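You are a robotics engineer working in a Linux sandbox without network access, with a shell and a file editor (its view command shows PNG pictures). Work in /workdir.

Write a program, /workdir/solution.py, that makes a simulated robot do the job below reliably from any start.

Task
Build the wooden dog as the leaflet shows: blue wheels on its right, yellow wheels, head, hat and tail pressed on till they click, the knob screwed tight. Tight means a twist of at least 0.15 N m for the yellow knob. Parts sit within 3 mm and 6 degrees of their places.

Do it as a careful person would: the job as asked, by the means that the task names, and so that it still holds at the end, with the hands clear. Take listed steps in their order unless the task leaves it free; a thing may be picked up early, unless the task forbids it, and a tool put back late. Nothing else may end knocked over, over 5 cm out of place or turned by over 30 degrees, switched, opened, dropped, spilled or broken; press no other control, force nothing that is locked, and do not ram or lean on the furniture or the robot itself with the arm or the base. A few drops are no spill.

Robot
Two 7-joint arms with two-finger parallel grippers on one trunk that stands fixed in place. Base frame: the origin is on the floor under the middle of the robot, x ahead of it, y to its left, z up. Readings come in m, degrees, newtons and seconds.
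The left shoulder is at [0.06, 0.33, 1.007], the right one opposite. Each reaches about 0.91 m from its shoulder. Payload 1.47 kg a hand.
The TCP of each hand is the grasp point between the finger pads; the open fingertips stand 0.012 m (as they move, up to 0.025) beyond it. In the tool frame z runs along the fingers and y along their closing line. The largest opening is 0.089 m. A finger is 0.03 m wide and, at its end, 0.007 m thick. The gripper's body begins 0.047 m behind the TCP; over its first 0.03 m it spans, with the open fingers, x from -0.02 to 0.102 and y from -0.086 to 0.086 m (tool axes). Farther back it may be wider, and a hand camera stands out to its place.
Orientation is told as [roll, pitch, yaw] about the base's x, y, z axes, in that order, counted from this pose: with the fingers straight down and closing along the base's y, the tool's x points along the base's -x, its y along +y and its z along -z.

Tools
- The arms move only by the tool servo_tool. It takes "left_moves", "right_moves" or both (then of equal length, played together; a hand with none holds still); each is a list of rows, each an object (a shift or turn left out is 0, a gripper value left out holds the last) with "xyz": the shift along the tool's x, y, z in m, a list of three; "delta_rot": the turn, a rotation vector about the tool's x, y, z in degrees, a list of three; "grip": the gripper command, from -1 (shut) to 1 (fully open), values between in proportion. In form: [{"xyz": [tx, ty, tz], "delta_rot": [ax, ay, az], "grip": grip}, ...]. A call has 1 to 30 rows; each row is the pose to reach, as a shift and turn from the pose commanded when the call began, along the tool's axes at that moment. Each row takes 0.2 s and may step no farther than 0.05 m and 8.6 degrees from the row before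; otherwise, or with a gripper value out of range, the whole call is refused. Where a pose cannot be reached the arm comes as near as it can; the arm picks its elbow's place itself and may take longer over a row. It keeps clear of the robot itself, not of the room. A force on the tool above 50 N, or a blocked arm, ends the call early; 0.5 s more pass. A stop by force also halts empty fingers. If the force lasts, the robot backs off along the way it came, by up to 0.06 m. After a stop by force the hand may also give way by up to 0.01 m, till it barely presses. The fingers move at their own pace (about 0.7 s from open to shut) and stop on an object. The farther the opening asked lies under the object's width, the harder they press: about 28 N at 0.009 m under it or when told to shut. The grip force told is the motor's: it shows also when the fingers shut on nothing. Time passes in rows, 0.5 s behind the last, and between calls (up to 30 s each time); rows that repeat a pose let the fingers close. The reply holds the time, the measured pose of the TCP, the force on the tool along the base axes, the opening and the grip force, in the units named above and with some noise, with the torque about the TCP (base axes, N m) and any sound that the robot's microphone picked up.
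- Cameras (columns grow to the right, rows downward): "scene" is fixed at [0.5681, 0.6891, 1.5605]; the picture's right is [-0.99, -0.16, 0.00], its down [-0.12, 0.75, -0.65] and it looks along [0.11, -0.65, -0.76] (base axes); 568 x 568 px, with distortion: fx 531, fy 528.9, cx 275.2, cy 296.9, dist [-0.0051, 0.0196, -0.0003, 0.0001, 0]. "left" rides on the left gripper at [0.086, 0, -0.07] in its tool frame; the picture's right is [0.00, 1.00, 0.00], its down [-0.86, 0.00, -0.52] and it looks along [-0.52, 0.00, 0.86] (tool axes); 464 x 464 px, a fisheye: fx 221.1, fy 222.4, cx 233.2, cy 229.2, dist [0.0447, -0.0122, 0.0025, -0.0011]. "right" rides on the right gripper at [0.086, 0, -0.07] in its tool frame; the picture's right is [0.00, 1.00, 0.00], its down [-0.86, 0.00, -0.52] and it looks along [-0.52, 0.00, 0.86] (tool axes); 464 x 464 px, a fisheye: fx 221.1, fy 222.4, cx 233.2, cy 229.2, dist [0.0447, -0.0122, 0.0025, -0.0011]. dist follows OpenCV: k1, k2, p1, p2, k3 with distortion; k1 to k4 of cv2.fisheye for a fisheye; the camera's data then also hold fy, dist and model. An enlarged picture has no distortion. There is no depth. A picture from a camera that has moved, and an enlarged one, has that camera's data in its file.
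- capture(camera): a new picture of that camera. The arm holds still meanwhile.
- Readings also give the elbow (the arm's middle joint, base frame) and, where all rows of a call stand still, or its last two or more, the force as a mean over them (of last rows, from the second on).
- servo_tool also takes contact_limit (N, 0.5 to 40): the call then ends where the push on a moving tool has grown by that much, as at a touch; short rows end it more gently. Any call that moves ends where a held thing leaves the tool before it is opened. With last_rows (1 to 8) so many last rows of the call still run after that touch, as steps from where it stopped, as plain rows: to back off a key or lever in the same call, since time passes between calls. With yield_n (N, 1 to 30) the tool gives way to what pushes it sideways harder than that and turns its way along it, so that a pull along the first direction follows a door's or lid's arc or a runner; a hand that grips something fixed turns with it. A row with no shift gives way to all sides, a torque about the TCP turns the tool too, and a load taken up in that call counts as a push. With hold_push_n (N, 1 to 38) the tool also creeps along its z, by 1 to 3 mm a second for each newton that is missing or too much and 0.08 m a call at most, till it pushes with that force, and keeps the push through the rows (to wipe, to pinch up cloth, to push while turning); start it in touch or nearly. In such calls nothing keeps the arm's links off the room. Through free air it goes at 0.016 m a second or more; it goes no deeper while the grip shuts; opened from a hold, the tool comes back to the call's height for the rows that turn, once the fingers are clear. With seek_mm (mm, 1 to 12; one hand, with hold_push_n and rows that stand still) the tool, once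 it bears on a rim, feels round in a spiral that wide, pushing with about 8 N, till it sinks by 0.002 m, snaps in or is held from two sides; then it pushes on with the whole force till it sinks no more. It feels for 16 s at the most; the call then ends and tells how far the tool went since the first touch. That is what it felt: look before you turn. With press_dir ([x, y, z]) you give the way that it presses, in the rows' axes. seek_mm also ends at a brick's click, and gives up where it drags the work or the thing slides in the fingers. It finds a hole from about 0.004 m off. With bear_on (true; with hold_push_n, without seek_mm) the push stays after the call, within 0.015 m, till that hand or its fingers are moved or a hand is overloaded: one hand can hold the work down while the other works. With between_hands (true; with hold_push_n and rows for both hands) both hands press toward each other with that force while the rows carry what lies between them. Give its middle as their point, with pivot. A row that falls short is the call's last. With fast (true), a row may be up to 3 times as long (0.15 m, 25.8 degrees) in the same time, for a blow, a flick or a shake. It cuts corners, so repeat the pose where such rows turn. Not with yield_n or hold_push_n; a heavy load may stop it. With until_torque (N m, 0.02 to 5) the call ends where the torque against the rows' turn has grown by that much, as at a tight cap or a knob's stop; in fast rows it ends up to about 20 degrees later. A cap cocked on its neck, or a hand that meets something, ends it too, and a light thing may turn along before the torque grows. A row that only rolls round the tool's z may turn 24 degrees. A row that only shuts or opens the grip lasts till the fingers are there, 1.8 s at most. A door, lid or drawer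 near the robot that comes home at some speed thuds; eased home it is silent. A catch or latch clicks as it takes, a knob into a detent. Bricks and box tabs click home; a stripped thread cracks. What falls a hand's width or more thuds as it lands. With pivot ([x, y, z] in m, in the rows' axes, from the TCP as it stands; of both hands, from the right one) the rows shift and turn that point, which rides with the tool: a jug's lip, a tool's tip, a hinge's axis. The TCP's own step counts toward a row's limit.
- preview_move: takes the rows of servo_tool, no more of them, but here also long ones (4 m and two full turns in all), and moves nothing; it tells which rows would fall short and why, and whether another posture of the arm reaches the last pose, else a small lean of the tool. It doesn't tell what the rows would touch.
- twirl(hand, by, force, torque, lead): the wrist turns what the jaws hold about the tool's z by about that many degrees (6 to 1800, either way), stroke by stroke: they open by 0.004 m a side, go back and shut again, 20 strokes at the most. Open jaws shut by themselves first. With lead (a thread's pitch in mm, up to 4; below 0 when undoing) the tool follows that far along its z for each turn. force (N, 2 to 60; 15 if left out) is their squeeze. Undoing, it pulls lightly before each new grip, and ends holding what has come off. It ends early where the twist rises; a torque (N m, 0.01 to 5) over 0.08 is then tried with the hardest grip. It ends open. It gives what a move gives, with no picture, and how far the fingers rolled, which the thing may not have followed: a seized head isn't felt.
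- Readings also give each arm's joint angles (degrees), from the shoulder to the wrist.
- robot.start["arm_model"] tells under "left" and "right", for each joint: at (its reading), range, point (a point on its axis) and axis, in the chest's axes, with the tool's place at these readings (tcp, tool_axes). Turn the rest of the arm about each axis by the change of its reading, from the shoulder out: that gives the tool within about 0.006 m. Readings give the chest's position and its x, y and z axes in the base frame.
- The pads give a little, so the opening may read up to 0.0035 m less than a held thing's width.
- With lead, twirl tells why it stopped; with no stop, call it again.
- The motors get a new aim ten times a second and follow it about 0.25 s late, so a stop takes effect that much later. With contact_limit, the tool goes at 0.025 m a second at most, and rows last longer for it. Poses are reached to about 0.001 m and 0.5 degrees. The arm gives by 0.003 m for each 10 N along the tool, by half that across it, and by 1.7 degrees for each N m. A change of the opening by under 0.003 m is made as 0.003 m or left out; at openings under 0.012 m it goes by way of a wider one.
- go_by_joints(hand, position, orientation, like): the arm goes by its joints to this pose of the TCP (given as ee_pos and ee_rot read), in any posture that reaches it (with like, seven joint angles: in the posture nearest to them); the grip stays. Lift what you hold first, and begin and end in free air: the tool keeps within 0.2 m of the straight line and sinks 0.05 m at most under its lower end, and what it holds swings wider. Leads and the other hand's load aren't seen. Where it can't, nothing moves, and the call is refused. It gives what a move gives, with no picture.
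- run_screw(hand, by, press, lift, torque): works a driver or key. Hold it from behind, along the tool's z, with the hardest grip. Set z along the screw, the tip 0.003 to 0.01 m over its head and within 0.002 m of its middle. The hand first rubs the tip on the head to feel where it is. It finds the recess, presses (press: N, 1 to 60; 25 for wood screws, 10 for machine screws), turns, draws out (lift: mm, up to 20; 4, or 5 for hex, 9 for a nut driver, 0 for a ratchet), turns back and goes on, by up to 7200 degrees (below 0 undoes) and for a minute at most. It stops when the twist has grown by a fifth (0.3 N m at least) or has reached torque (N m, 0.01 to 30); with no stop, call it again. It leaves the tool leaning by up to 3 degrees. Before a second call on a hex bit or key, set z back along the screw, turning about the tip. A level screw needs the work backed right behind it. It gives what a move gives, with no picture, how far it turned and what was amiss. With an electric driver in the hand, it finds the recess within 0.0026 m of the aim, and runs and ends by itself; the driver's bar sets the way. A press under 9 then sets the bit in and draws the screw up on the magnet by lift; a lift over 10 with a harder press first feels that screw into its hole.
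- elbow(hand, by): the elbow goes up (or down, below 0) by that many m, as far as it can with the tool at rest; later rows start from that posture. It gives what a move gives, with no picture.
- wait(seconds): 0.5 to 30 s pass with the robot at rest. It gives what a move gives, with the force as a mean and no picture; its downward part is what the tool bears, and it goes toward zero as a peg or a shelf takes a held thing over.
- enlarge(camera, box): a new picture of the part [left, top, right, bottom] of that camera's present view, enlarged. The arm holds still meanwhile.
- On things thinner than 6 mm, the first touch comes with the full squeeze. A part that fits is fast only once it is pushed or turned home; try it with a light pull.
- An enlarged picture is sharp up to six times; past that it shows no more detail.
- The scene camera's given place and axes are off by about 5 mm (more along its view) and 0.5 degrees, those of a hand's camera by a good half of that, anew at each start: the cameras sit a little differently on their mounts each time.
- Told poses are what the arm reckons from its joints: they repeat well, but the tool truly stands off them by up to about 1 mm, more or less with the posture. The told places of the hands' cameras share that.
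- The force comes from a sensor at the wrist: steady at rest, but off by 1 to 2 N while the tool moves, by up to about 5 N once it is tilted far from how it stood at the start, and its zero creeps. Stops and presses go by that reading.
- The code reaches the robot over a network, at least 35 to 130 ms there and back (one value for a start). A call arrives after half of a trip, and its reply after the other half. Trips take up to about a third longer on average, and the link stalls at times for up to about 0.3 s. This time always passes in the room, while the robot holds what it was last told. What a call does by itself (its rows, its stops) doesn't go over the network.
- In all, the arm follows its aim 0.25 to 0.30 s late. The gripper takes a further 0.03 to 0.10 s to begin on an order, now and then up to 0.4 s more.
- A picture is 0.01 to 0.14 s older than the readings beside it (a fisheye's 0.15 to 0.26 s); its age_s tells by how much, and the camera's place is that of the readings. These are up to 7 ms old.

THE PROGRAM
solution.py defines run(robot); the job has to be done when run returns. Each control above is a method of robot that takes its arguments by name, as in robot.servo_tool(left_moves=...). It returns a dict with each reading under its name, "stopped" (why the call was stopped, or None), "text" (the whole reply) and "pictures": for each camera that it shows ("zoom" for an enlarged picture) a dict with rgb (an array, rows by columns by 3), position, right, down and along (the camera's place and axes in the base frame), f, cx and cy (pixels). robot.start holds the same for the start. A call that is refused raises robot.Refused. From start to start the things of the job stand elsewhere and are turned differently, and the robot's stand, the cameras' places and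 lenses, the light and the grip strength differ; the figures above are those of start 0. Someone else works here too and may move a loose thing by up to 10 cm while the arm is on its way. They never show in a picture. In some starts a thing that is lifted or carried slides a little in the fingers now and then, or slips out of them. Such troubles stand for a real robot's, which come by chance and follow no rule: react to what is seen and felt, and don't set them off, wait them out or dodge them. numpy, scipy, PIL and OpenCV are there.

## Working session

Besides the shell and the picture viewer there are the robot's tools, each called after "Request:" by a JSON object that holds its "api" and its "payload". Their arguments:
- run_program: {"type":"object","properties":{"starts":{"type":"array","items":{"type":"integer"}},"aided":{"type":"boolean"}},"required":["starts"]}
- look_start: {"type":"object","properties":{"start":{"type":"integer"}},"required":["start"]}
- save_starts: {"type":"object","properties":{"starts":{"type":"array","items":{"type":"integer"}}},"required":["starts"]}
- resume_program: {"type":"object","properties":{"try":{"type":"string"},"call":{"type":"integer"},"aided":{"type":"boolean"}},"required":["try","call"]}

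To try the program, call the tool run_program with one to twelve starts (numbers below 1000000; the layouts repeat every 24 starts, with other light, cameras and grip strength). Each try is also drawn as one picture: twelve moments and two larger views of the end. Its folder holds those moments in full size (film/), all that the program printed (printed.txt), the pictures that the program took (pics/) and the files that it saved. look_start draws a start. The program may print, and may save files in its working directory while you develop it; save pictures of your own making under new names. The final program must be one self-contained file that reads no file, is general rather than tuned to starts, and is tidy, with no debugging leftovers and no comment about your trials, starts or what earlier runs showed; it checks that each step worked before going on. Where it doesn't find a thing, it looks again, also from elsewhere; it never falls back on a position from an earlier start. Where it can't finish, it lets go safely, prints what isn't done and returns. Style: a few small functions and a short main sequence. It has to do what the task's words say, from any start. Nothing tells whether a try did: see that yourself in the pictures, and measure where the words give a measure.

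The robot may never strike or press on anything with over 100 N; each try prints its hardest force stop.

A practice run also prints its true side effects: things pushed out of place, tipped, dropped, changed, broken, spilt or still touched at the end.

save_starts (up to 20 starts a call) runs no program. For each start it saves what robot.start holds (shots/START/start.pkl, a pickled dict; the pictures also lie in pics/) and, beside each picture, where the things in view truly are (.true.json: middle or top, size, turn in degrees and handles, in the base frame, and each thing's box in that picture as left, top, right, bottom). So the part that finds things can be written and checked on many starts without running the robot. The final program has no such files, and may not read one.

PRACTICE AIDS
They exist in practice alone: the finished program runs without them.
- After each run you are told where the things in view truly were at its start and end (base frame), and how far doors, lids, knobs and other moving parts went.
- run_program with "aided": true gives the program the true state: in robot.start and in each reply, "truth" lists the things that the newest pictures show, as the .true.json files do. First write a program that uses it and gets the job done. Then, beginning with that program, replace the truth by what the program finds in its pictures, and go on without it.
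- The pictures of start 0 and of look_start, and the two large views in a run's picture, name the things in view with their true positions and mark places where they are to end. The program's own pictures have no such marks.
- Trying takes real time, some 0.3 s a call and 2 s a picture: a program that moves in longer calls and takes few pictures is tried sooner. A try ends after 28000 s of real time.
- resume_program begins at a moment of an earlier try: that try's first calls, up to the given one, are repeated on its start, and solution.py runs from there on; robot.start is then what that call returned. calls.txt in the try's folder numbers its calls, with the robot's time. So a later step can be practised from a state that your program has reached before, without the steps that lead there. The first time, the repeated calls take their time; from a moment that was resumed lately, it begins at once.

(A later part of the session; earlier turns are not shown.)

```bash
cd /workdir && cat src/a_geo* src/b_parts* src/c_vision*
```

```text
"""Builds the wooden dog of the leaflet. Lengths are in mm, angles in degrees, poses are 4 x 4 matrices."""
from contextlib import suppress
from functools import cache, partial
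from itertools import chain

import cv2
import numpy as np
from scipy.ndimage import maximum_filter1d
from scipy.optimize import least_squares
from scipy.spatial import ConvexHull
from scipy.spatial.transform import Rotation

X, Y, Z = np.eye(3)
HERE, DOWN = np.eye(4), np.diag([-1.0, 1.0, -1.0, 1.0])
inv, norm = np.linalg.inv, np.linalg.norm


class Failed(Exception):
    """A step did not work."""


# ---------------------------------------------------------------- geometry

def shift(x=0.0, y=0.0, z=0.0):
    pose = np.eye(4)
    pose[:3, 3] = x, y, z
    return pose


def turn(axis, degrees=1.0):
    pose = np.eye(4)
    pose[:3, :3] = cv2.Rodrigues(np.radians(np.multiply(axis, degrees)))[0]
    return pose


def nudge(six):
    return shift(*six[:3]) @ turn(six[3:])


def apart(a, b):
    """The shift and the turn that lead from pose a to pose b, in a's axes."""
    step = inv(a) @ b
    return np.r_[step[:3, 3], Rotation.from_matrix(step[:3, :3]).as_rotvec(degrees=True)]


def carry(pose, points):
    return points @ pose[:3, :3].T + pose[:3, 3]


class Solid:
    """A convex piece of one paint."""

    def __init__(self, paint, points, at=HERE):
        self.paint, self.points = paint, carry(at, np.array(points, float))
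        self.planes = np.unique(ConvexHull(self.points).equations.round(5), axis=0)

    def depth(self, eye, rays):
        slope = rays @ self.planes[:, :3].T + 1e-12
        reach = -(self.planes[:, :3] @ eye + self.planes[:, 3]) / slope
        near, far = np.where(slope < 0, reach, 0).max(1), np.where(slope > 0, reach, np.inf).min(1)
        return np.where(near < far, near, np.inf)


def lathe(paint, profile, at=HERE):
    around = np.radians(np.arange(0, 360, 10))
    return Solid(paint, [(r * np.cos(a), r * np.sin(a), z) for r, z in profile for a in around], at)


def puck(paint, radius, low, high, chamfer=0.0, at=HERE):
    return lathe(paint, [(radius - chamfer, low), (radius, low + chamfer), (radius, high - chamfer), (radius - chamfer, high)], at)


def spot(paint, radius, at):
    return puck(paint, radius, -0.1, 0.1, at=at)


def ball(paint, radius, at):
    return lathe(paint, [(radius * np.sin(a), radius * np.cos(a)) for a in np.radians(np.arange(10, 180, 20))], at)


def block(paint, low, high, rounding=0.0):
    corners = np.array([(x, y, z) for x in (-1, 1) for y in (-1, 1) for z in (-1, 1)])
    bulge = np.array([(x, y, z) for x in (0, 1, 2) for y in (0, 1, 2) for z in (0, 1, 2) if 2 in (x, y, z)])
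    bulge = rounding * (bulge / norm(bulge, axis=1)[:, None] - 1)
    middle, half = np.add(high, low) / 2, np.abs(np.subtract(high, low)) / 2
    return Solid(paint, (middle + corners[:, None] * (half + bulge)).reshape(-1, 3))


# ---------------------------------------------------------------- the parts
# Each part's frame has its origin under its middle, x towards the dog's nose and z up.

def ear(side):
    outline = (10.3, 0), (15, 5), (15, 11), (11.7, 34)
    return Solid("brown", [(end * x, side * y, z) for end in (-1, 1) for y in (24.4, 29.2) for x, z in outline])


def ahead_of(x, solid):
    return Solid(solid.paint, np.maximum(solid.points, (x, -np.inf, -np.inf)))


SHAPES = {
    "body": [block("red", (-90, -24, 0), (90, 24, 50), 5), puck("wood", 10, 50, 60, at=shift(66)),
             block("wood", (61, -5, 60), (71, 5, 71.5)), puck("wood", 4, 50, 92, at=shift(-8)),
             puck("wood", 4, 50, 61, at=shift(-74)),
             *(spot("hole", 4.4, shift(x, y, 12) @ turn(X, 90)) for x in (-60, 60) for y in (-24, 24))],
    "blue wheel": [puck("blue", 24, 0, 14, 2.5), puck("wood", 4, 14, 64), puck("wood", 3, 63, 74, 1)],
    "yellow wheel": [puck("yellow", 24, 0, 14, 2.5), spot("white", 8, shift(z=14))],
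    "saddle": [block("green", (-25, -29, 16), (25, 29, 21), 1.5), block("green", (-25, -29, 0), (25, -24.6, 20), 1.5),
               block("green", (-25, 24.6, 0), (25, 29, 20), 1.5), spot("hole", 4.4, shift(z=21))],
    "drum": [puck("white", 19.85, 0, 26), puck("blue", 19.9, 1.2, 3.9), puck("blue", 19.9, 22.1, 24.8),
             spot("white", 19, shift(z=25.9)), spot("hole", 4.4, shift(z=26.1))],
    "knob": [lathe("yellow", [(12.3, 0), (13.7, 1.4), (13.7, 15.5), (11.5, 19), (7, 22), (1, 23)])],
    "collar": [puck("gold", 19, 0, 10, 1.8), spot("hole", 10.1, shift(z=10))],
    "head": [block("red", (-24, -23, 0), (24, 23, 42), 7), ahead_of(23, block("white", (16, -15, 2.5), (44, 15, 23), 7)),
             puck("wood", 3.2, 42, 57), ahead_of(43, ball("hole", 5, shift(42.5, 0, 17))),
             *(ahead_of(23.5, ball("hole", 4.7, shift(22, y, 29.5))) for y in (-10.7, 10.7))],
    "ears": [block("brown", (-11.7, -29.2, 30), (11.7, 29.2, 35), 1), ear(1), ear(-1), spot("hole", 4, shift(z=35))],
    "hat": [lathe("blue", [(10.2, 0), (11.8, 1.6), (11.8, 17.2), (10.7, 18.3)]), ball("yellow", 3.85, shift(z=21.4))],
    "tail": [lathe("red", [(10, 0), (10, 15.4), (5.1, 35)]), ball("white", 7.6, shift(z=40.6))],
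}

# The ways in which a part can lie: the usual ones, and those after a fall.
LYING, FLIPPED, TIPPED = turn(X, 90), turn(X, 180), turn(Y, 90)
RESTS = {
    "body": ([HERE, LYING], [inv(LYING)]),
    "blue wheel": ([HERE], [turn(Y, 109)]),
    "yellow wheel": ([HERE], [FLIPPED, TIPPED, inv(TIPPED)]),
    "saddle": ([HERE], [FLIPPED, LYING, TIPPED, inv(TIPPED)]),
    "drum": ([HERE], [TIPPED]),
    "knob": ([HERE], [TIPPED]),
    "collar": ([HERE], [TIPPED]),
    "head": ([HERE, LYING, inv(LYING)], [inv(TIPPED)]),
    "ears": ([HERE], [FLIPPED, LYING, turn(Y, 98), turn(Y, -98)]),
    "hat": ([HERE], [TIPPED]),
    "tail": ([HERE, turn(Y, 96)], []),
}
CORNERED = "body", "saddle", "head", "ears"

# Where a part may be pinched: a frame whose z points to the hand, the width there, turns about that z, and a cost.
ALL_ROUND, ACROSS, LENGTHWISE = range(0, 360, 15), (0, 180), (90, 270)
PINCHES = {
    "body": [(shift(-8, 0, 75), 8, ALL_ROUND, 0)],
    "post": [(shift(-8, 0, 77), 8, LENGTHWISE, 0)],
    "lying body": [(shift(x, 6, 25) @ inv(LYING), 50, ACROSS, cost) for x, cost in ((16, 0), (-32, 1.5))],
    "blue wheel": [(shift(z=44), 8, ALL_ROUND, 0)],
    "yellow wheel": [(shift(z=7), 48, ALL_ROUND, 0)],
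    "lying yellow wheel": [(shift(z=7), 48, ALL_ROUND, 0), (shift(z=4.5), 48, ALL_ROUND, 1)],
    "saddle": [(shift(z=14), 58, ACROSS, 0), (shift(z=18), 50, LENGTHWISE, 1), (shift(z=6), 58, ACROSS, 2)],
    "drum": [(shift(z=15), 40, ALL_ROUND, 0)],
    "knob": [(shift(z=11), 27.5, ALL_ROUND, 0)],
    "collar": [(shift(z=6), 38, ALL_ROUND, 0), (shift(z=8), 38, ALL_ROUND, 1)],
    "head": [(shift(z=24), 46, ACROSS, 0), (shift(11.5, 0, 17), 71, LENGTHWISE, 0.5)],
    "ears": [(shift(z=24), 58.4, ACROSS, 0), (shift(z=32), 23.4, LENGTHWISE, 1), (shift(z=14), 58.4, ACROSS, 2)],
    "hat": [(shift(z=11), 23.6, ALL_ROUND, 0)],
    "tail": [(shift(z=11), 20, ALL_ROUND, 0)],
    "lying tail": [(shift(z=11), 20, ACROSS, 0), (shift(2, 0, 24) @ turn(Y, -96), 48.5, (75, 90, 105, 255, 270, 285), 0.5)],
}
PINCHES |= {"lying " + kind: PINCHES[kind] + [(shift(z=length / 2) @ inv(TIPPED), length, LENGTHWISE, 1)]
            for kind, length in (("drum", 26), ("knob", 23), ("hat", 25.3))}

# Where a part belongs in the body's frame, and how far above that its hole meets the peg.
WHEEL_SEATS = {kind: [shift(x, y, 12) @ turn(X, -90) for x in (60, -60)] for kind, y in (("blue wheel", -38), ("yellow wheel", 26))}
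SEATS = {"saddle": (shift(-8, 0, 34), 42), "drum": (shift(-8, 0, 55), 37), "knob": (shift(-8, 0, 81), 11),
         "collar": (shift(66, 0, 50), 21.5), "head": (shift(66, 0, 60), 11.5), "ears": (shift(66, 0, 72), 30),
         "hat": (shift(66, 0, 107), 10), "tail": (shift(-74, 0, 50), 11)}


class Thing:
    def __init__(self, kind, pose=HERE):
        self.kind, self.pose, self.solids, self.paints = kind, pose, list(SHAPES[kind]), {SHAPES[kind][0].paint}

    def add(self, kind, seat):
        self.solids += [Solid(solid.paint, solid.points, seat) for solid in SHAPES[kind]]
        self.paints.add(SHAPES[kind][0].paint)

    def placed(self):
        return [(solid, self.pose) for solid in self.solids]

    def points(self, pose=None):
        return carry(self.pose if pose is None else pose, np.concatenate([solid.points for solid in self.solids]))

    def middle(self):
        return carry(self.pose, self.solids[0].points.mean(0))

    def pinch(self, pose=None):
        lying = (self.pose if pose is None else pose)[2, 2] < 0.7 and "lying " + self.kind in PINCHES
        return "lying " * int(lying) + self.kind

    def alike(self, pose):
        """The pose and those that differ only by the part's symmetry."""
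        step = 15 if self.kind not in CORNERED else 180 if self.kind in ("saddle", "ears") else 360
        return np.array([pose @ turn(Z, yaw) for yaw in range(0, 360, step)])


# ---------------------------------------------------------------- seeing

# Log red/green, log blue/green and brightness of each paint, matt and with a sheen, against those of the wood around it.
PAINTS = dict(red=[(0.92, 0.08, 0.0)], blue=[(-0.8, 0.8, 0.1)], yellow=[(0.05, -0.82, 0.02)], green=[(-0.95, -0.36, 0.0)],
              gold=[(0.12, -0.72, 0.03), (0.15, -0.5, 0.07)], brown=[(0.33, -0.13, -0.1), (0.29, -0.01, -0.08)],
              white=[(-0.12, 0.27, 0.15), (-0.15, 0.29, 0.05)], black=[(-0.12, 0.33, -0.33)])


def likeness(tint, full):
    share = np.clip(tint @ full / (full @ full), 0.85, 1.6)
    return np.clip(1.1 - norm(tint - share[..., None] * full, axis=2) / norm(full) / 0.7, 0, 1)


def sample(image, at):
    return cv2.remap(image, at.astype(np.float32), None, cv2.INTER_LINEAR, borderMode=cv2.BORDER_REPLICATE)


class Picture:
    """An enlarged picture with its camera's pose. 'Placed' solids are pairs of a solid and its pose."""

    def __init__(self, data, pose):
        self.rgb, self.pose = data["rgb"].astype(np.float32), pose
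        self.focal, self.centre = data["f"], np.array([data["cx"], data["cy"]])
        self.logs = logs = np.log(cv2.GaussianBlur(self.rgb, (0, 0), 0.8) + 4)
        tint = np.dstack([logs[..., 0] - logs[..., 1], logs[..., 2] - logs[..., 1], 0.3 * logs.max(2)])
        wood = np.hypot(tint[..., 0] - 0.14, tint[..., 1] + 0.42) < 0.22
        tint -= np.median(tint[wood] if wood.any() else tint[0], axis=0)
        self.paints = {name: np.max([likeness(tint, np.float32(full)) for full in shades], 0) for name, shades in PAINTS.items()}
        self.paints["blue"] = np.maximum(self.paints["blue"] - 0.3 * self.paints["white"], 0)

    def pixels(self, points):
        seen = carry(inv(self.pose), points)
        return self.centre + self.focal * seen[:, :2] / np.maximum(seen[:, 2:], 1)

    def rays(self, pixels):
        return np.c_[(pixels - self.centre) / self.focal, np.ones(len(pixels))] @ self.pose[:3, :3].T

    def foremost(self, pixels, placed):
        """Which of the placed solids shows at each pixel; one past the last where none does."""
        rays, depths = self.rays(pixels), np.full((len(placed) + 1, len(pixels)), np.inf)
        depths[-1] = 1e6
        for depth, (solid, pose) in zip(depths, placed):
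            outline = self.pixels(carry(pose, solid.points))
            near = ((pixels >= outline.min(0)) & (pixels <= outline.max(0))).all(1)
            depth[near] = solid.depth(carry(inv(pose), self.pose[:3, 3]), rays[near] @ inv(pose)[:3, :3].T)
        return depths.argmin(0)

    def outline(self, solid, pose):
        """Points of a solid along its outline, and the outline's outward normals in the picture."""
        flat = self.pixels(carry(pose, solid.points))
        first = cv2.convexHull(flat.astype(np.float32), returnPoints=False)[:, 0]
        second = np.roll(first, -1)
        sides = flat[second] - flat[first]
        lengths = norm(sides, axis=1) + 1e-9
        along = np.arange(2, min(lengths.sum(), 3000), 4)
        k = np.searchsorted(lengths.cumsum(), along)
        share = ((along - lengths.cumsum()[k]) / lengths[k] + 1)[:, None]
        points = solid.points[first[k]] * (1 - share) + solid.points[second[k]] * share
        return points, sides[k][:, ::-1] * (1, -1) / lengths[k, None]

    def borders(self, solids, pose, others, ground="wood"):
        """The outline points that should show as a change of paint, with the paints inside and outside, and their solids."""
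        placed = [(solid, pose) for solid in solids] + list(others)
        paints = np.array([solid.paint for solid, _ in placed] + [ground])
        outlines = [self.outline(solid, pose) for solid in solids]
        points, normals = (np.concatenate(column) for column in zip(*outlines))
        owner = np.repeat(np.arange(len(solids)), [len(outline[0]) for outline in outlines])
        pixels = self.pixels(carry(pose, points))
        front = self.foremost(np.concatenate([pixels + d * normals for d in (-3, -0.3, 0.3, 3)]), placed).reshape(4, -1)
        inner, outer = paints[front[1]], paints[front[2]]
        keep = (front[1] == owner) & (inner != outer) & (paints[front[0]] == inner) & (paints[front[3]] == outer)
        keep &= ~(np.isin(inner, ("wood", "hole")) & np.isin(outer, ("wood", "hole"))) & (outer != "hand") & (inner != "hand")
        keep &= ((pixels > 5) & (pixels < np.array(self.rgb.shape[1::-1]) - 6)).all(1)
        return [column[keep] for column in (points, pixels, normals, inner, outer, owner)]

    def details(self, solids, pose, others):
        """How far the outlines of the solids, bare pegs too, lie on edges of any kind. Each solid has its say, however small."""
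        _, pixels, normals, _, _, owner = self.borders(solids, pose, others, ground="bench")
        if not len(pixels):
            return 0.0
        lines = sample(self.logs, pixels[:, None] + np.arange(-3.5, 4)[:, None] * normals[:, None])
        plain = np.clip(np.abs(lines[:, 4:] - lines[:, :-4]).max((1, 2)) / 0.1 - 1.2, -0.5, 0.5)
        return (plain / np.sqrt(np.bincount(owner)[owner] * len(owner))).sum()

    def edges(self, pixels, normals, inner, outer, reach):
        """Where the paint does change, within reach pixels along the normals, and how plainly. In shade, any sharp edge counts a little."""
        steps = np.arange(-reach - 4, reach + 5)
        lines = pixels[:, None] + steps[:, None] * normals[:, None]
        inside = sum(sample(self.paints[name], lines) * ((inner == name) * 1.0 - (outer == name))[:, None] for name in PAINTS)
        drop = cv2.filter2D(inside, -1, np.array([[1, 1, 1, 1, 0, -1, -1, -1, -1]]) / 4)[:, 4:-4]
        found = pixels + ((drop * (1 - 0.3 * (steps[4:-4] / reach) ** 2)).argmax(1) - reach)[:, None] * normals
        fine = np.linspace(-3, 3, 13)
        for _ in range(2):
            change = (np.diff(sample(self.rgb, found[:, None] + fine[:, None] * normals[:, None]), axis=1) ** 2).sum(2) + 1e-6
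            found = found + (change @ (fine[1:] - 0.25) / change.sum(1))[:, None] * normals
        sides = np.log(sample(self.rgb, found[:, None] + np.array([-3.5, -2.5, 2.5, 3.5])[:, None] * normals[:, None]) + 12)
        contrast = np.abs(sides[:, :2].mean(1) - sides[:, 2:].mean(1)).max(1) * (reach < 6)
        return found, np.maximum(np.clip(2 * drop.max(1) - 0.3, 0, 1), np.clip(2 * contrast - 0.25, 0, 0.35))

    def fit(self, solids, pose, spread, others=(), axes=HERE, reaches=(5, 12, 28)):
        """Moves solids onto their edges, by about spread along and round the axes. Gives the pose and the share that fits.

        Their size may give a little too, so that a small error in it is not taken for a change of distance."""
        frame, spread = axes.copy(), np.r_[spread, 35 / np.ptp(np.concatenate([solid.points for solid in solids]), axis=0).max()]
        frame[:3, 3] = carry(pose, solids[0].points.mean(0))
        within = inv(frame) @ pose

        def moved(change):
            return frame @ nudge(change[:6]) @ np.diag([1 + change[6] / 100] * 3 + [1]) @ within

        def errors(change, points, found, normals):
            return ((self.pixels(carry(moved(change), points)) - found) * normals).sum(1)

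        def misfit(change, edges, weight, scale):
            error = errors(change, *edges) / scale
            return np.r_[change / spread, 0.6 * np.sign(error) * np.sqrt(weight * np.log1p(error ** 2))]

        def attempt(widest):
            change = np.zeros(7)
            for reach in (widest, widest // 2 + 1, widest // 4 + 2, 3):
                points, pixels, normals, inner, outer, _ = self.borders(solids, moved(change), others)
                if len(points) < 10:
                    return np.zeros(7), 0.0
                found, weight = self.edges(pixels, normals, inner, outer, reach)
                edges = points, found, normals
                change = least_squares(misfit, change, x_scale=np.minimum(spread, 1), max_nfev=8,
                                       args=(edges, weight, max(reach / 4, 0.8))).x
            return change, np.mean(np.minimum(2 * weight, 1) * (np.abs(errors(change, *edges)) < 1.6))

        change, share = max(map(attempt, reaches), key=lambda result: result[1] - 0.012 * norm(result[0] / spread) ** 2)
        return frame @ nudge(change[:6]) @ within, share

    def ground(self, pixel, height):
        ray = self.rays(np.array([pixel]))[0]
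        return self.pose[:3, 3] + ray * (height - self.pose[2, 3]) / ray[2]

    def blobs(self, paints):
        """The middle, the size and the area of each patch of these paints, in pixels."""
        painted, blobs = np.max([self.paints[paint] for paint in paints], 0), []
        for level in (0.45, 0.75):
            mask = cv2.morphologyEx(np.uint8(painted > level), cv2.MORPH_CLOSE, np.ones((5, 5)))
            found = [(box[:2] + box[2:4] / 2, box[2:4], box[4]) for box in cv2.connectedComponentsWithStats(mask)[2][1:] if box[4] > 25]
            blobs += [blob for blob in found if all(norm(blob[0] - other[0]) > 15 for other in blobs)]
        return blobs

    def sketch(self, solids, pose):
        """The solids' paints as they would show, each with a mask, and the pixel of the masks' corner."""
        clouds = sorted(((carry(pose, s.points), s.paint) for s in solids), key=lambda c: -norm(c[0].mean(0) - self.pose[:3, 3]))
        flats, paints = [self.pixels(points) for points, _ in clouds], [paint for _, paint in clouds]
        low, high = np.concatenate(flats).min(0).astype(int) - 8, np.concatenate(flats).max(0).astype(int) + 9
        drawn = np.zeros(np.minimum(high - low, 900)[::-1], np.uint8)
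        for flat, paint in zip(flats, paints):
            cv2.fillConvexPoly(drawn, cv2.convexHull(np.int32(8 * (flat - low))), paints.index(paint) + 1, shift=3)
        return {paint: np.float32(drawn == paints.index(paint) + 1) for paint in set(paints) - {"wood"}}, drawn, low

    def match(self, solids, pose, play):
        """Slides the solids by up to play pixels till they cover their paints best. Gives the likeness and the pose."""
        masks, drawn, corner = self.sketch(solids, pose)
        around = cv2.dilate(np.float32(drawn > 0), np.ones((11, 11))) - 0.7 * masks.pop("hole", 0)
        cover, size = 0, np.add(drawn.shape[::-1], 2 * play)
        for paint, mask in masks.items():
            window = cv2.warpAffine(self.paints[paint], np.float32(np.c_[np.eye(2), play - corner]), size)
            cover += cv2.matchTemplate(window, mask - around * (1 - mask), cv2.TM_CCORR)
        _, best, _, at = cv2.minMaxLoc(cover / (sum(mask.sum() for mask in masks.values()) + 1))
        middle = carry(pose, solids[0].points.mean(0))
        return best, shift(*self.ground(self.pixels(middle[None])[0] + at - play, middle[2]) - middle) @ pose

    def erase(self, thing):
        _, drawn, corner = self.sketch(thing.solids, thing.pose)
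        hidden = cv2.warpAffine(cv2.dilate(drawn, np.ones((5, 5))), np.float32(np.c_[np.eye(2), corner]), self.rgb.shape[1::-1])
        for paint in self.paints.values():
            paint[hidden > 0] = 0

    def shows(self, points):
        pixels = self.pixels(points)
        return ((pixels > 0) & (pixels < np.array(self.rgb.shape[1::-1]) - 1)).all(1)
```

```bash
cd /workdir && cat src/d_arm* src/e_bench*
```

```text
# ---------------------------------------------------------------- the arms

OPEN, SLACK = 88.9, 12


def finger_reach(opening):
    """How far the fingertips stand beyond the TCP."""
    return np.sqrt(55 ** 2 - (opening / 2 - 9) ** 2) - 30


def hand_boxes(narrow, wide):
    """The room that the hand takes up, in tool axes, while its fingers go from one opening to the other."""
    tip, inner, outer = finger_reach(narrow), narrow / 2, wide / 2
    finger = [((-15.5, inner, tip - 12), (15.5, outer + 7.5, tip)), ((-15.5, inner, tip - 42), (15.5, outer + 13, tip - 12)),
              ((-15, inner, tip - 58), (15, outer + 28, tip - 42)), ((-15, inner, -95), (15, outer + 48, tip - 58))]
    mirrored = [(np.multiply(low, (1, -1, 1)), np.multiply(high, (1, -1, 1))) for low, high in finger]
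    return finger + mirrored + [((-24, -51, -82), (32, 51, -45)), ((-57, -45, -135), (40, 45, -82)),
                                ((40, -16, -100), (114, 16, -64)), ((-45, -45, -260), (45, 45, -135))]


def box_points(low, high, spacing=14):
    ticks = [np.linspace(a, b, int(abs(b - a) / spacing) + 2) for a, b in zip(low, high)]
    grid = np.stack(np.meshgrid(*ticks), -1).reshape(-1, 3)
    return grid[((grid == low) | (grid == high)).any(1)]


def hand_points(narrow, wide):
    return np.concatenate([box_points(low, high, 6 if high[2] > -25 else 14) for low, high in hand_boxes(narrow, wide)])


class Arm:
    def __init__(self, robot, side):
        self.robot, self.side, self.reading = robot, side, robot.start
        self.held, self.hold, self.clicked, self.shunned = None, HERE, False, []
        model, chest = robot.start["arm_model"][side], np.array(robot.start["chest position"])
        self.at, self.range = np.radians(model["at"]), np.radians(model["range"])
        self.points, self.axes = 1000 * (model["point"] + chest), np.array(model["axis"])
        self.tool = shift(*1000 * (model["tcp"] + chest))
        self.tool[:3, :3] = Rotation.from_matrix(np.transpose(model["tool_axes"])).as_matrix()
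        self.shoulder, self.sign = self.points[1], np.sign(self.points[1, 1])
        self.lens = robot.start["pictures"][side]
        camera = shift(*1000 * np.array(self.lens["position"]))
        camera[:3, :3] = Rotation.from_matrix(np.transpose([self.lens[axis] for axis in ("right", "down", "along")])).as_matrix()
        self.mount = inv(self.pose) @ camera

    def __getitem__(self, name):
        return np.array(self.reading[f"{self.side}_{name}"])

    @property
    def pose(self):
        pose = shift(*1000 * self["ee_pos"])
        pose[:3, :3] = Rotation.from_euler("xyz", self["ee_rot"], degrees=True).as_matrix()
        return pose @ DOWN

    @property
    def opening(self):
        return 1000 * float(self["opening"])

    def forward(self, q):
        """For rows of joint angles: the tool's axes and place, and each joint's point and axis."""
        R, t, points, axes = np.tile(np.eye(3), (len(q), 1, 1)), np.zeros((len(q), 3)), [], []
        for j in range(7):
            points.append(R @ self.points[j] + t)
            axes.append(R @ self.axes[j])
            R = R @ Rotation.from_rotvec(np.outer(q[:, j] - self.at[j], self.axes[j])).as_matrix()
            t = points[-1] - R @ self.points[j]
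        return R @ self.tool[:3, :3], R @ self.tool[:3, 3] + t, np.stack(points, 1), np.stack(axes, 1)

    def posture(self, pose):
        """Easy joint angles (radians) for a pose of the tool, or None."""
        q = np.radians([[0, 20, 0, 90, 0, 60, 0], [-40, 40, 50, 90, -45, 60, 0], [40, 40, -50, 90, 45, 60, 0],
                        [0, 30, 0, 100, 0, -45, 0]])
        wrist = pose[:3, 3] - 247 * pose[:3, 2] - self.shoulder
        q[:, 0] += np.arctan2(wrist[1], wrist[0])
        q[:, [0, 2, 4]] *= np.sign(self.axes[0][2])
        R, t, points, axes = self.forward(q)
        twist = Rotation.from_matrix(pose[:3, :3] @ R.transpose(0, 2, 1)).as_quat()
        q[:, 6] += 2 * np.arctan2((twist[:, :3] * axes[:, 6]).sum(1), twist[:, 3])
        for _ in range(25):
            R, t, points, axes = self.forward(q)
            miss = np.hstack([pose[:3, 3] - t, 200 * Rotation.from_matrix(pose[:3, :3] @ R.transpose(0, 2, 1)).as_rotvec()])
            J = np.concatenate([np.cross(axes, t[:, None] - points), 200 * axes], 2)
            JJ = J.transpose(0, 2, 1) @ J
            change = (J @ np.linalg.solve(JJ + 200 * np.eye(6), miss[..., None]))[..., 0]
            q = q + change / np.maximum(1, 2 * np.abs(change).max(1, keepdims=True))
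        q = (q + np.pi) % (2 * np.pi) - np.pi
        room = np.degrees(np.minimum(q - self.range[:, 0], self.range[:, 1] - q).min(1))
        cost = 3 / np.maximum(room, 1) + 20 / np.sqrt(np.abs(np.linalg.eigvalsh(JJ)[:, 0]) + 1) - points[:, 3, 2] / 500
        cost[(norm(miss, axis=1) > 0.5) | (room < 5)] = np.inf
        return q[cost.argmin()] if np.isfinite(cost.min()) else None

    def wound_up(self):
        """Tells whether the wrist has flipped over where it need not have."""
        easy = self.posture(self.pose)
        return easy is not None and abs(self["joint angles"][4]) > max(105, abs(np.degrees(easy[4])) + 45)

    def strain(self, poses):
        """A rough cost of poses of the tool: stretched out, leaning far over, with the wrist wound up, or where a mishap was."""
        wrist = poses[..., :3, 3] - 247 * poses[..., :3, 2] - self.shoulder
        length = norm(wrist, axis=-1)
        ahead = (wrist * poses[..., :3, 2]).sum(-1) / length
        spare = 645 + 76 * np.sqrt(1 - ahead ** 2) - length
        cost = 20 / np.maximum(spare, 1) + 0.15 * (1 - (wrist * poses[..., :3, 0]).sum(-1) / length) ** 2
        cost += 2 * (1 + poses[..., 2, 2]) ** 2 + 4 * np.minimum(ahead, 0) ** 2
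        for pose in self.shunned:
            cost += 1.5 * ((((poses - pose) * (1, 1, 1, 0.008)) ** 2).sum((-1, -2)) < 1)
        return np.where((spare > 12) & (length > 270) & (poses[..., 2, 2] < -0.35), cost, np.inf)

    def way(self, goal):
        """Poses along the straight line to the goal, turning the way round that the wrist allows."""
        def bearing(place):
            return np.degrees(np.arctan2(*(place - self.shoulder)[1::-1])) + 180

        def numbers(pose):
            lean = np.cross(pose[:3, 2], Z)
            lean *= np.degrees(np.arctan2(norm(lean), -pose[2, 2])) / (norm(lean) + 1e-12)
            yaw = apart(HERE, turn(-lean) @ pose @ DOWN)[5]
            return np.r_[pose[:3, 3], lean, (yaw - bearing(pose[:3, 3]) + 180) % 360 - 180]

        ends = numbers(self.pose), numbers(goal)
        count = int(np.abs((ends[1] - ends[0]) / (24, 24, 24, 6, 6, 6, 6)).max()) + 2
        return np.array([nudge(n[:6]) @ turn(Z, n[6] + bearing(n[:3])) @ DOWN for n in np.linspace(*ends, count)])

    def note(self, reading):
        """Takes in a reply; what the hand holds rides along. Gives the reason of a stop."""
        self.reading = reading
        self.clicked |= any(line.startswith("heard") and ("snap" in line or "click" in line) for line in reading["text"].splitlines())
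        if self.held:
            self.held.pose = self.pose @ inv(self.hold)
        return reading["stopped"]

    def rows(self, rows, **options):
        return self.note(self.robot.servo_tool(**{self.side + "_moves": rows}, **options))

    def follow(self, poses, pace=35, **options):
        """Takes the tool through the poses along straight lines and lets it rest. Gives the reason of a stop."""
        path = [self.pose]
        for pose in poses:
            start, step = path[-1], apart(path[-1], pose)
            count = int(max(norm(step[:3]) / pace, norm(step[3:]) / 7)) + 1
            path += [start @ nudge(step * (i + 1) / count) for i in range(count)]
        for first in range(0, len(path) - 1, 20):
            steps = [apart(path[first], pose) for pose in path[first + 1:first + 21]]
            rows = [dict(xyz=list(step[:3] / 1000), delta_rot=list(step[3:])) for step in steps]
            if self.rows(rows + rows[-1:], **options):
                return self.reading["stopped"]

    def go(self, *poses, pace=35, within=0.5):
        """Like follow, through free air, and makes sure of the last pose."""
        for _ in range(4):
            if self.follow(poses, pace):
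                raise Failed(f"the {self.side} arm was stopped: {self.reading['stopped']}")
            poses = poses[-1:]
            if self.miss(poses[0]) < within:
                return
        if self.miss(poses[0]) > within + 2:
            raise Failed(f"the {self.side} arm fell short")

    def miss(self, pose):
        return norm(apart(self.pose, pose) * (1, 1, 1, 1.5, 1.5, 1.5))

    def descend(self, by, pace=1.5, newtons=3):
        """Goes straight down till the tool touches something. Gives the reason of a stop."""
        return self.follow([shift(z=-by) @ self.pose], pace, contact_limit=newtons)

    def rise(self, height):
        self.follow([shift(z=max(height - self.pose[2, 3], 0)) @ self.pose], 15)

    def jump(self, pose):
        like = self.posture(pose)
        try:
            self.note(self.robot.go_by_joints(
                hand=self.side, position=list(pose[:3, 3] / 1000), **({} if like is None else dict(like=list(np.degrees(like)))),
                orientation=list(Rotation.from_matrix((pose @ DOWN)[:3, :3]).as_euler("xyz", degrees=True))))
        except self.robot.Refused as refusal:
            raise Failed(f"the {self.side} arm found no way: {refusal}")

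    def grip(self, opening):
        self.rows([dict(grip=float(np.clip(2 * opening / OPEN - 1, -1, 1)))] * 2)

    def push(self, newtons, rows, slide=np.zeros(3), **options):
        """Pushes straight down with that force, while the tool slides on by so much each row."""
        rows = [dict(xyz=list(i * slide @ self.pose[:3, :3] / 1000)) for i in range(rows)]
        return self.rows(rows, hold_push_n=newtons, press_dir=list(-self.pose[2, :3]), **options)

    def placed(self):
        return [(block("hand", low, high), self.pose) for low, high in hand_boxes(self.opening - 1, self.opening + 3)[:9]]

    def picture(self, box):
        self.note(self.robot.wait(seconds=0.5))
        return Picture(self.robot.enlarge(camera=self.side, box=box)["pictures"]["zoom"], self.pose @ self.mount)

    def look(self, points):
        """A picture of the part of the fisheye's view that holds the points."""
        seen = carry(inv(self.pose @ self.mount), points)
        aside = norm(seen[:, :2], axis=1, keepdims=True) + 1e-9
        flat = np.clip(self.lens["f"] * np.arctan2(aside, seen[:, 2:]) * seen[:, :2] / aside, (-150, -210), (150, 110))
        half = np.clip(np.ptp(flat, axis=0).max() / 2 + 8, 64, 150)
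        middle = np.clip((flat.min(0) + flat.max(0)) / 2, half - 215, 215 - half) + (self.lens["cx"], self.lens["cy"])
        return self.picture(np.r_[middle.round() - round(half), middle.round() + round(half)].astype(int).tolist())

    def calibrate(self):
        """Finds the camera's true place on the hand from a picture of the open fingertips."""
        outline = (13.3, 12), (15.3, 10), (15.3, -25)
        tips = [Solid("black", [(end * x, side * (self.opening / 2 + y), z) for end in (-1, 1) for y in (1, 7.4) for x, z in outline])
                for side in (-1, 1)]
        rest = [(block("hand", (-20, side * 49, -60), (20, side * 70, -4)), self.pose) for side in (-1, 1)]
        rest.append((block("hand", (-20, -70, -80), (20, 70, -15)), self.pose))
        picture = self.look(carry(self.pose, np.array([(0, -64, 10), (0, 64, 10)])))
        pose, share = picture.fit(tips, self.pose, (5, 5, 5, 0.01, 0.01, 0.01), rest, reaches=(12, 28, 48))
        if share > 0.62:
            self.mount = inv(pose) @ picture.pose
        return share > 0.62


# ---------------------------------------------------------------- the bench

TABLE, TRAY_FLOOR, TRAY_RIM, TRAY_HALF = 705, 710, 719, np.array([135, 150])
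CORNER, SIZE = np.array([250, -850]), (1700, 900)


def cells(points):
    """The row and the column of points in the bench's maps, which have a cell for each square mm."""
    at = np.rint(points[..., :2] - CORNER).astype(np.int32)
    return np.clip(at[..., 1], 0, SIZE[0] - 1), np.clip(at[..., 0], 0, SIZE[1] - 1)


def covered(points):
    mask = np.zeros(SIZE, np.uint8)
    cv2.fillConvexPoly(mask, cv2.convexHull(np.stack(cells(points)[::-1], 1)), 1)
    return mask > 0


def tray_corners(tray, inset=0):
    return carry(tray, np.array([(x, y, 0) for x in (-1, 1) for y in (-1, 1)]) * np.r_[TRAY_HALF - inset, 0])


class Bench:
    """The trays and the things on the table, and where they leave room."""

    def __init__(self, trays):
        self.trays, self.things, self.ground = trays, [], np.full(SIZE, TABLE, np.float32)
        for tray in trays:
            self.ground[covered(tray_corners(tray))] = TRAY_RIM
            self.ground[covered(tray_corners(tray, 6))] = TRAY_FLOOR
        corners = np.concatenate([tray_corners(tray) for tray in trays])
        self.usable = covered(np.r_[corners, corners + (-15, 215, 0)])
        self.front, self.back, self.middle = corners[:, 0].min(), corners[:, 0].max(), corners[:, :2].mean(0)

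    def among_parts(self, place, beyond):
        return self.back - 370 < place[0] < self.back + beyond

    def heights(self, without=()):
        """The height of the bench's top, with a wall for the toys and the leaflet that stand behind the parts."""
        behind = np.arange(SIZE[1]) + CORNER[0] - max([self.back] + [thing.middle()[0] + 40 for thing in self.things])
        heights = np.maximum(self.ground, TABLE + np.float32(np.interp(behind, (8, 10, 40, 110), (0, 65, 75, 280))))
        for thing in self.things:
            for solid, pose in thing.placed() if thing not in without else ():
                points = carry(pose, solid.points)
                under = covered(points)
                heights[under] = np.maximum(heights[under], points[:, 2].max())
        return heights

    def widened(self, margins, without=()):
        heights = self.heights(without)
        return np.dstack([cv2.dilate(heights, cv2.getStructuringElement(cv2.MORPH_ELLIPSE, (2 * m + 1,) * 2)) for m in margins])

    def settle(self, thing, pose):
        """The pose, moved up or down till the thing rests on the table or the tray under its middle."""
        points = thing.points(pose)
        floor = TRAY_FLOOR if np.median(self.ground[cells(points)]) > TABLE else TABLE
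        return shift(z=floor - points[:, 2].min()) @ pose

    def level(self, thing):
        """Takes a slight lean out of a thing's pose, and settles it."""
        up, middle = thing.pose[:3, :3] @ thing.pose[2, :3].round(), shift(*thing.middle())
        if norm(up - Z) < 0.03:
            thing.pose = self.settle(thing, middle @ turn(np.degrees(np.cross(up, Z))) @ inv(middle) @ thing.pose)

    def room(self, without):
        """How far each cell is from anything that stands up from the floor, and from the strip along the table's edge."""
        free = (self.heights(without) <= TRAY_FLOOR) & (np.arange(SIZE[1]) + CORNER[0] > self.front)
        return cv2.distanceTransform(np.uint8(free), cv2.DIST_L2, 5)

    def sites(self, half, wish, without=()):
        """Frames on a flat floor with a free rectangle of that half size round them, and their costs."""
        room = np.minimum(self.room(without), cv2.distanceTransform(np.uint8(self.usable), cv2.DIST_L2, 5))
        places = np.array([(x, y, 0) for x in range(380, 840, 8) for y in range(-560, 761, 8)], float)
        places = places[room[cells(places)] > min(half)]
        places[:, 2] = self.ground[cells(places)]
        patch, frames, costs = box_points((-half[0], -half[1], 0), (*half, 0), 8)[::2], [], []
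        for yaw in range(0, 360, 15 if half[0] != half[1] else 30):
            spare = room[cells(places[:, None] + carry(turn(Z, yaw), patch))].min(1)
            cost = np.where(spare > 4, 10 / (spare + 0.1) + norm(places[:, :2] - wish, axis=1) / 150, np.inf)
            while np.isfinite(cost).any():
                frames.append(shift(*places[cost.argmin()]) @ turn(Z, yaw))
                costs.append(cost.min())
                cost[norm(places - frames[-1][:3, 3], axis=1) < 70] = np.inf
        if not frames:
            raise Failed("there is no room on the bench")
        best = np.argsort(costs)[:120]
        return np.array(frames)[best], np.array(costs)[best]


def lifts(heights, poses, points):
    """How far each pose would have to rise for its points to clear each map of heights."""
    result = np.empty((len(poses), heights.shape[2]))
    for i in range(0, len(poses), 200):
        some = poses[i:i + 200].astype(np.float32)
        cloud = points.astype(np.float32) @ some[:, :3, :3].transpose(0, 2, 1) + some[:, None, :3, 3]
        result[i:i + 200] = (heights[cells(cloud)] - cloud[..., 2:]).max(1)
    return result


@cache
def grips_of(pinch):
    """The poses of the tool in a part's frame that pinch it, with their widths and costs."""
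    grips = []
    for frame, width, yaws, extra in PINCHES[pinch]:
        for tilt in {sign * tilt for sign in (1, -1) for tilt in (0, 15, 30, 45, 60, 68, 95, 120, 135, 155)}:
            for aside, depth, cost in ((0, 11, 0), (0, 7.5, 0.1), (0, 4, 0.3), (7, 4, 0.6), (-7, 4, 0.6), (10, 4, 1.2), (-10, 4, 1.2)):
                tool = turn(Y, tilt) @ DOWN @ shift(aside, 0, depth - finger_reach(width))
                grips += [(frame @ turn(Z, yaw) @ tool, width, extra + cost + abs(tilt) / 100) for yaw in yaws]
    return [np.array(column) for column in zip(*grips)]


def transfers(arms, heights, pinch, stages):
    """The grips that suit a thing at each stage of some courses, their widths, and the cost for each arm, course and grip."""
    grips, widths, costs = grips_of(pinch)
    for stage in stages:
        poses = np.reshape(stage, (-1, 1, 4, 4)) @ grips
        costs = costs + np.array([arm.strain(poses) for arm in arms])
        poses = np.broadcast_to(poses, costs.shape[1:] + (4, 4))
        for width in set(widths):
            some = np.isfinite(costs).any(0) & (widths == width)
            unique, index = np.unique(poses[some].round(2) + 0.0, axis=0, return_inverse=True)
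            touching = lifts(heights, unique, hand_points(width, width + SLACK)) > -1.5
            costs[:, some] += np.where(touching, (np.inf, 2, 0.7, 0.2), 0).sum(1)[index.ravel()]
        some = np.isfinite(costs).any((0, 1))
        grips, widths, costs = grips[some], widths[some], costs[..., some]
    return grips, widths, costs
```

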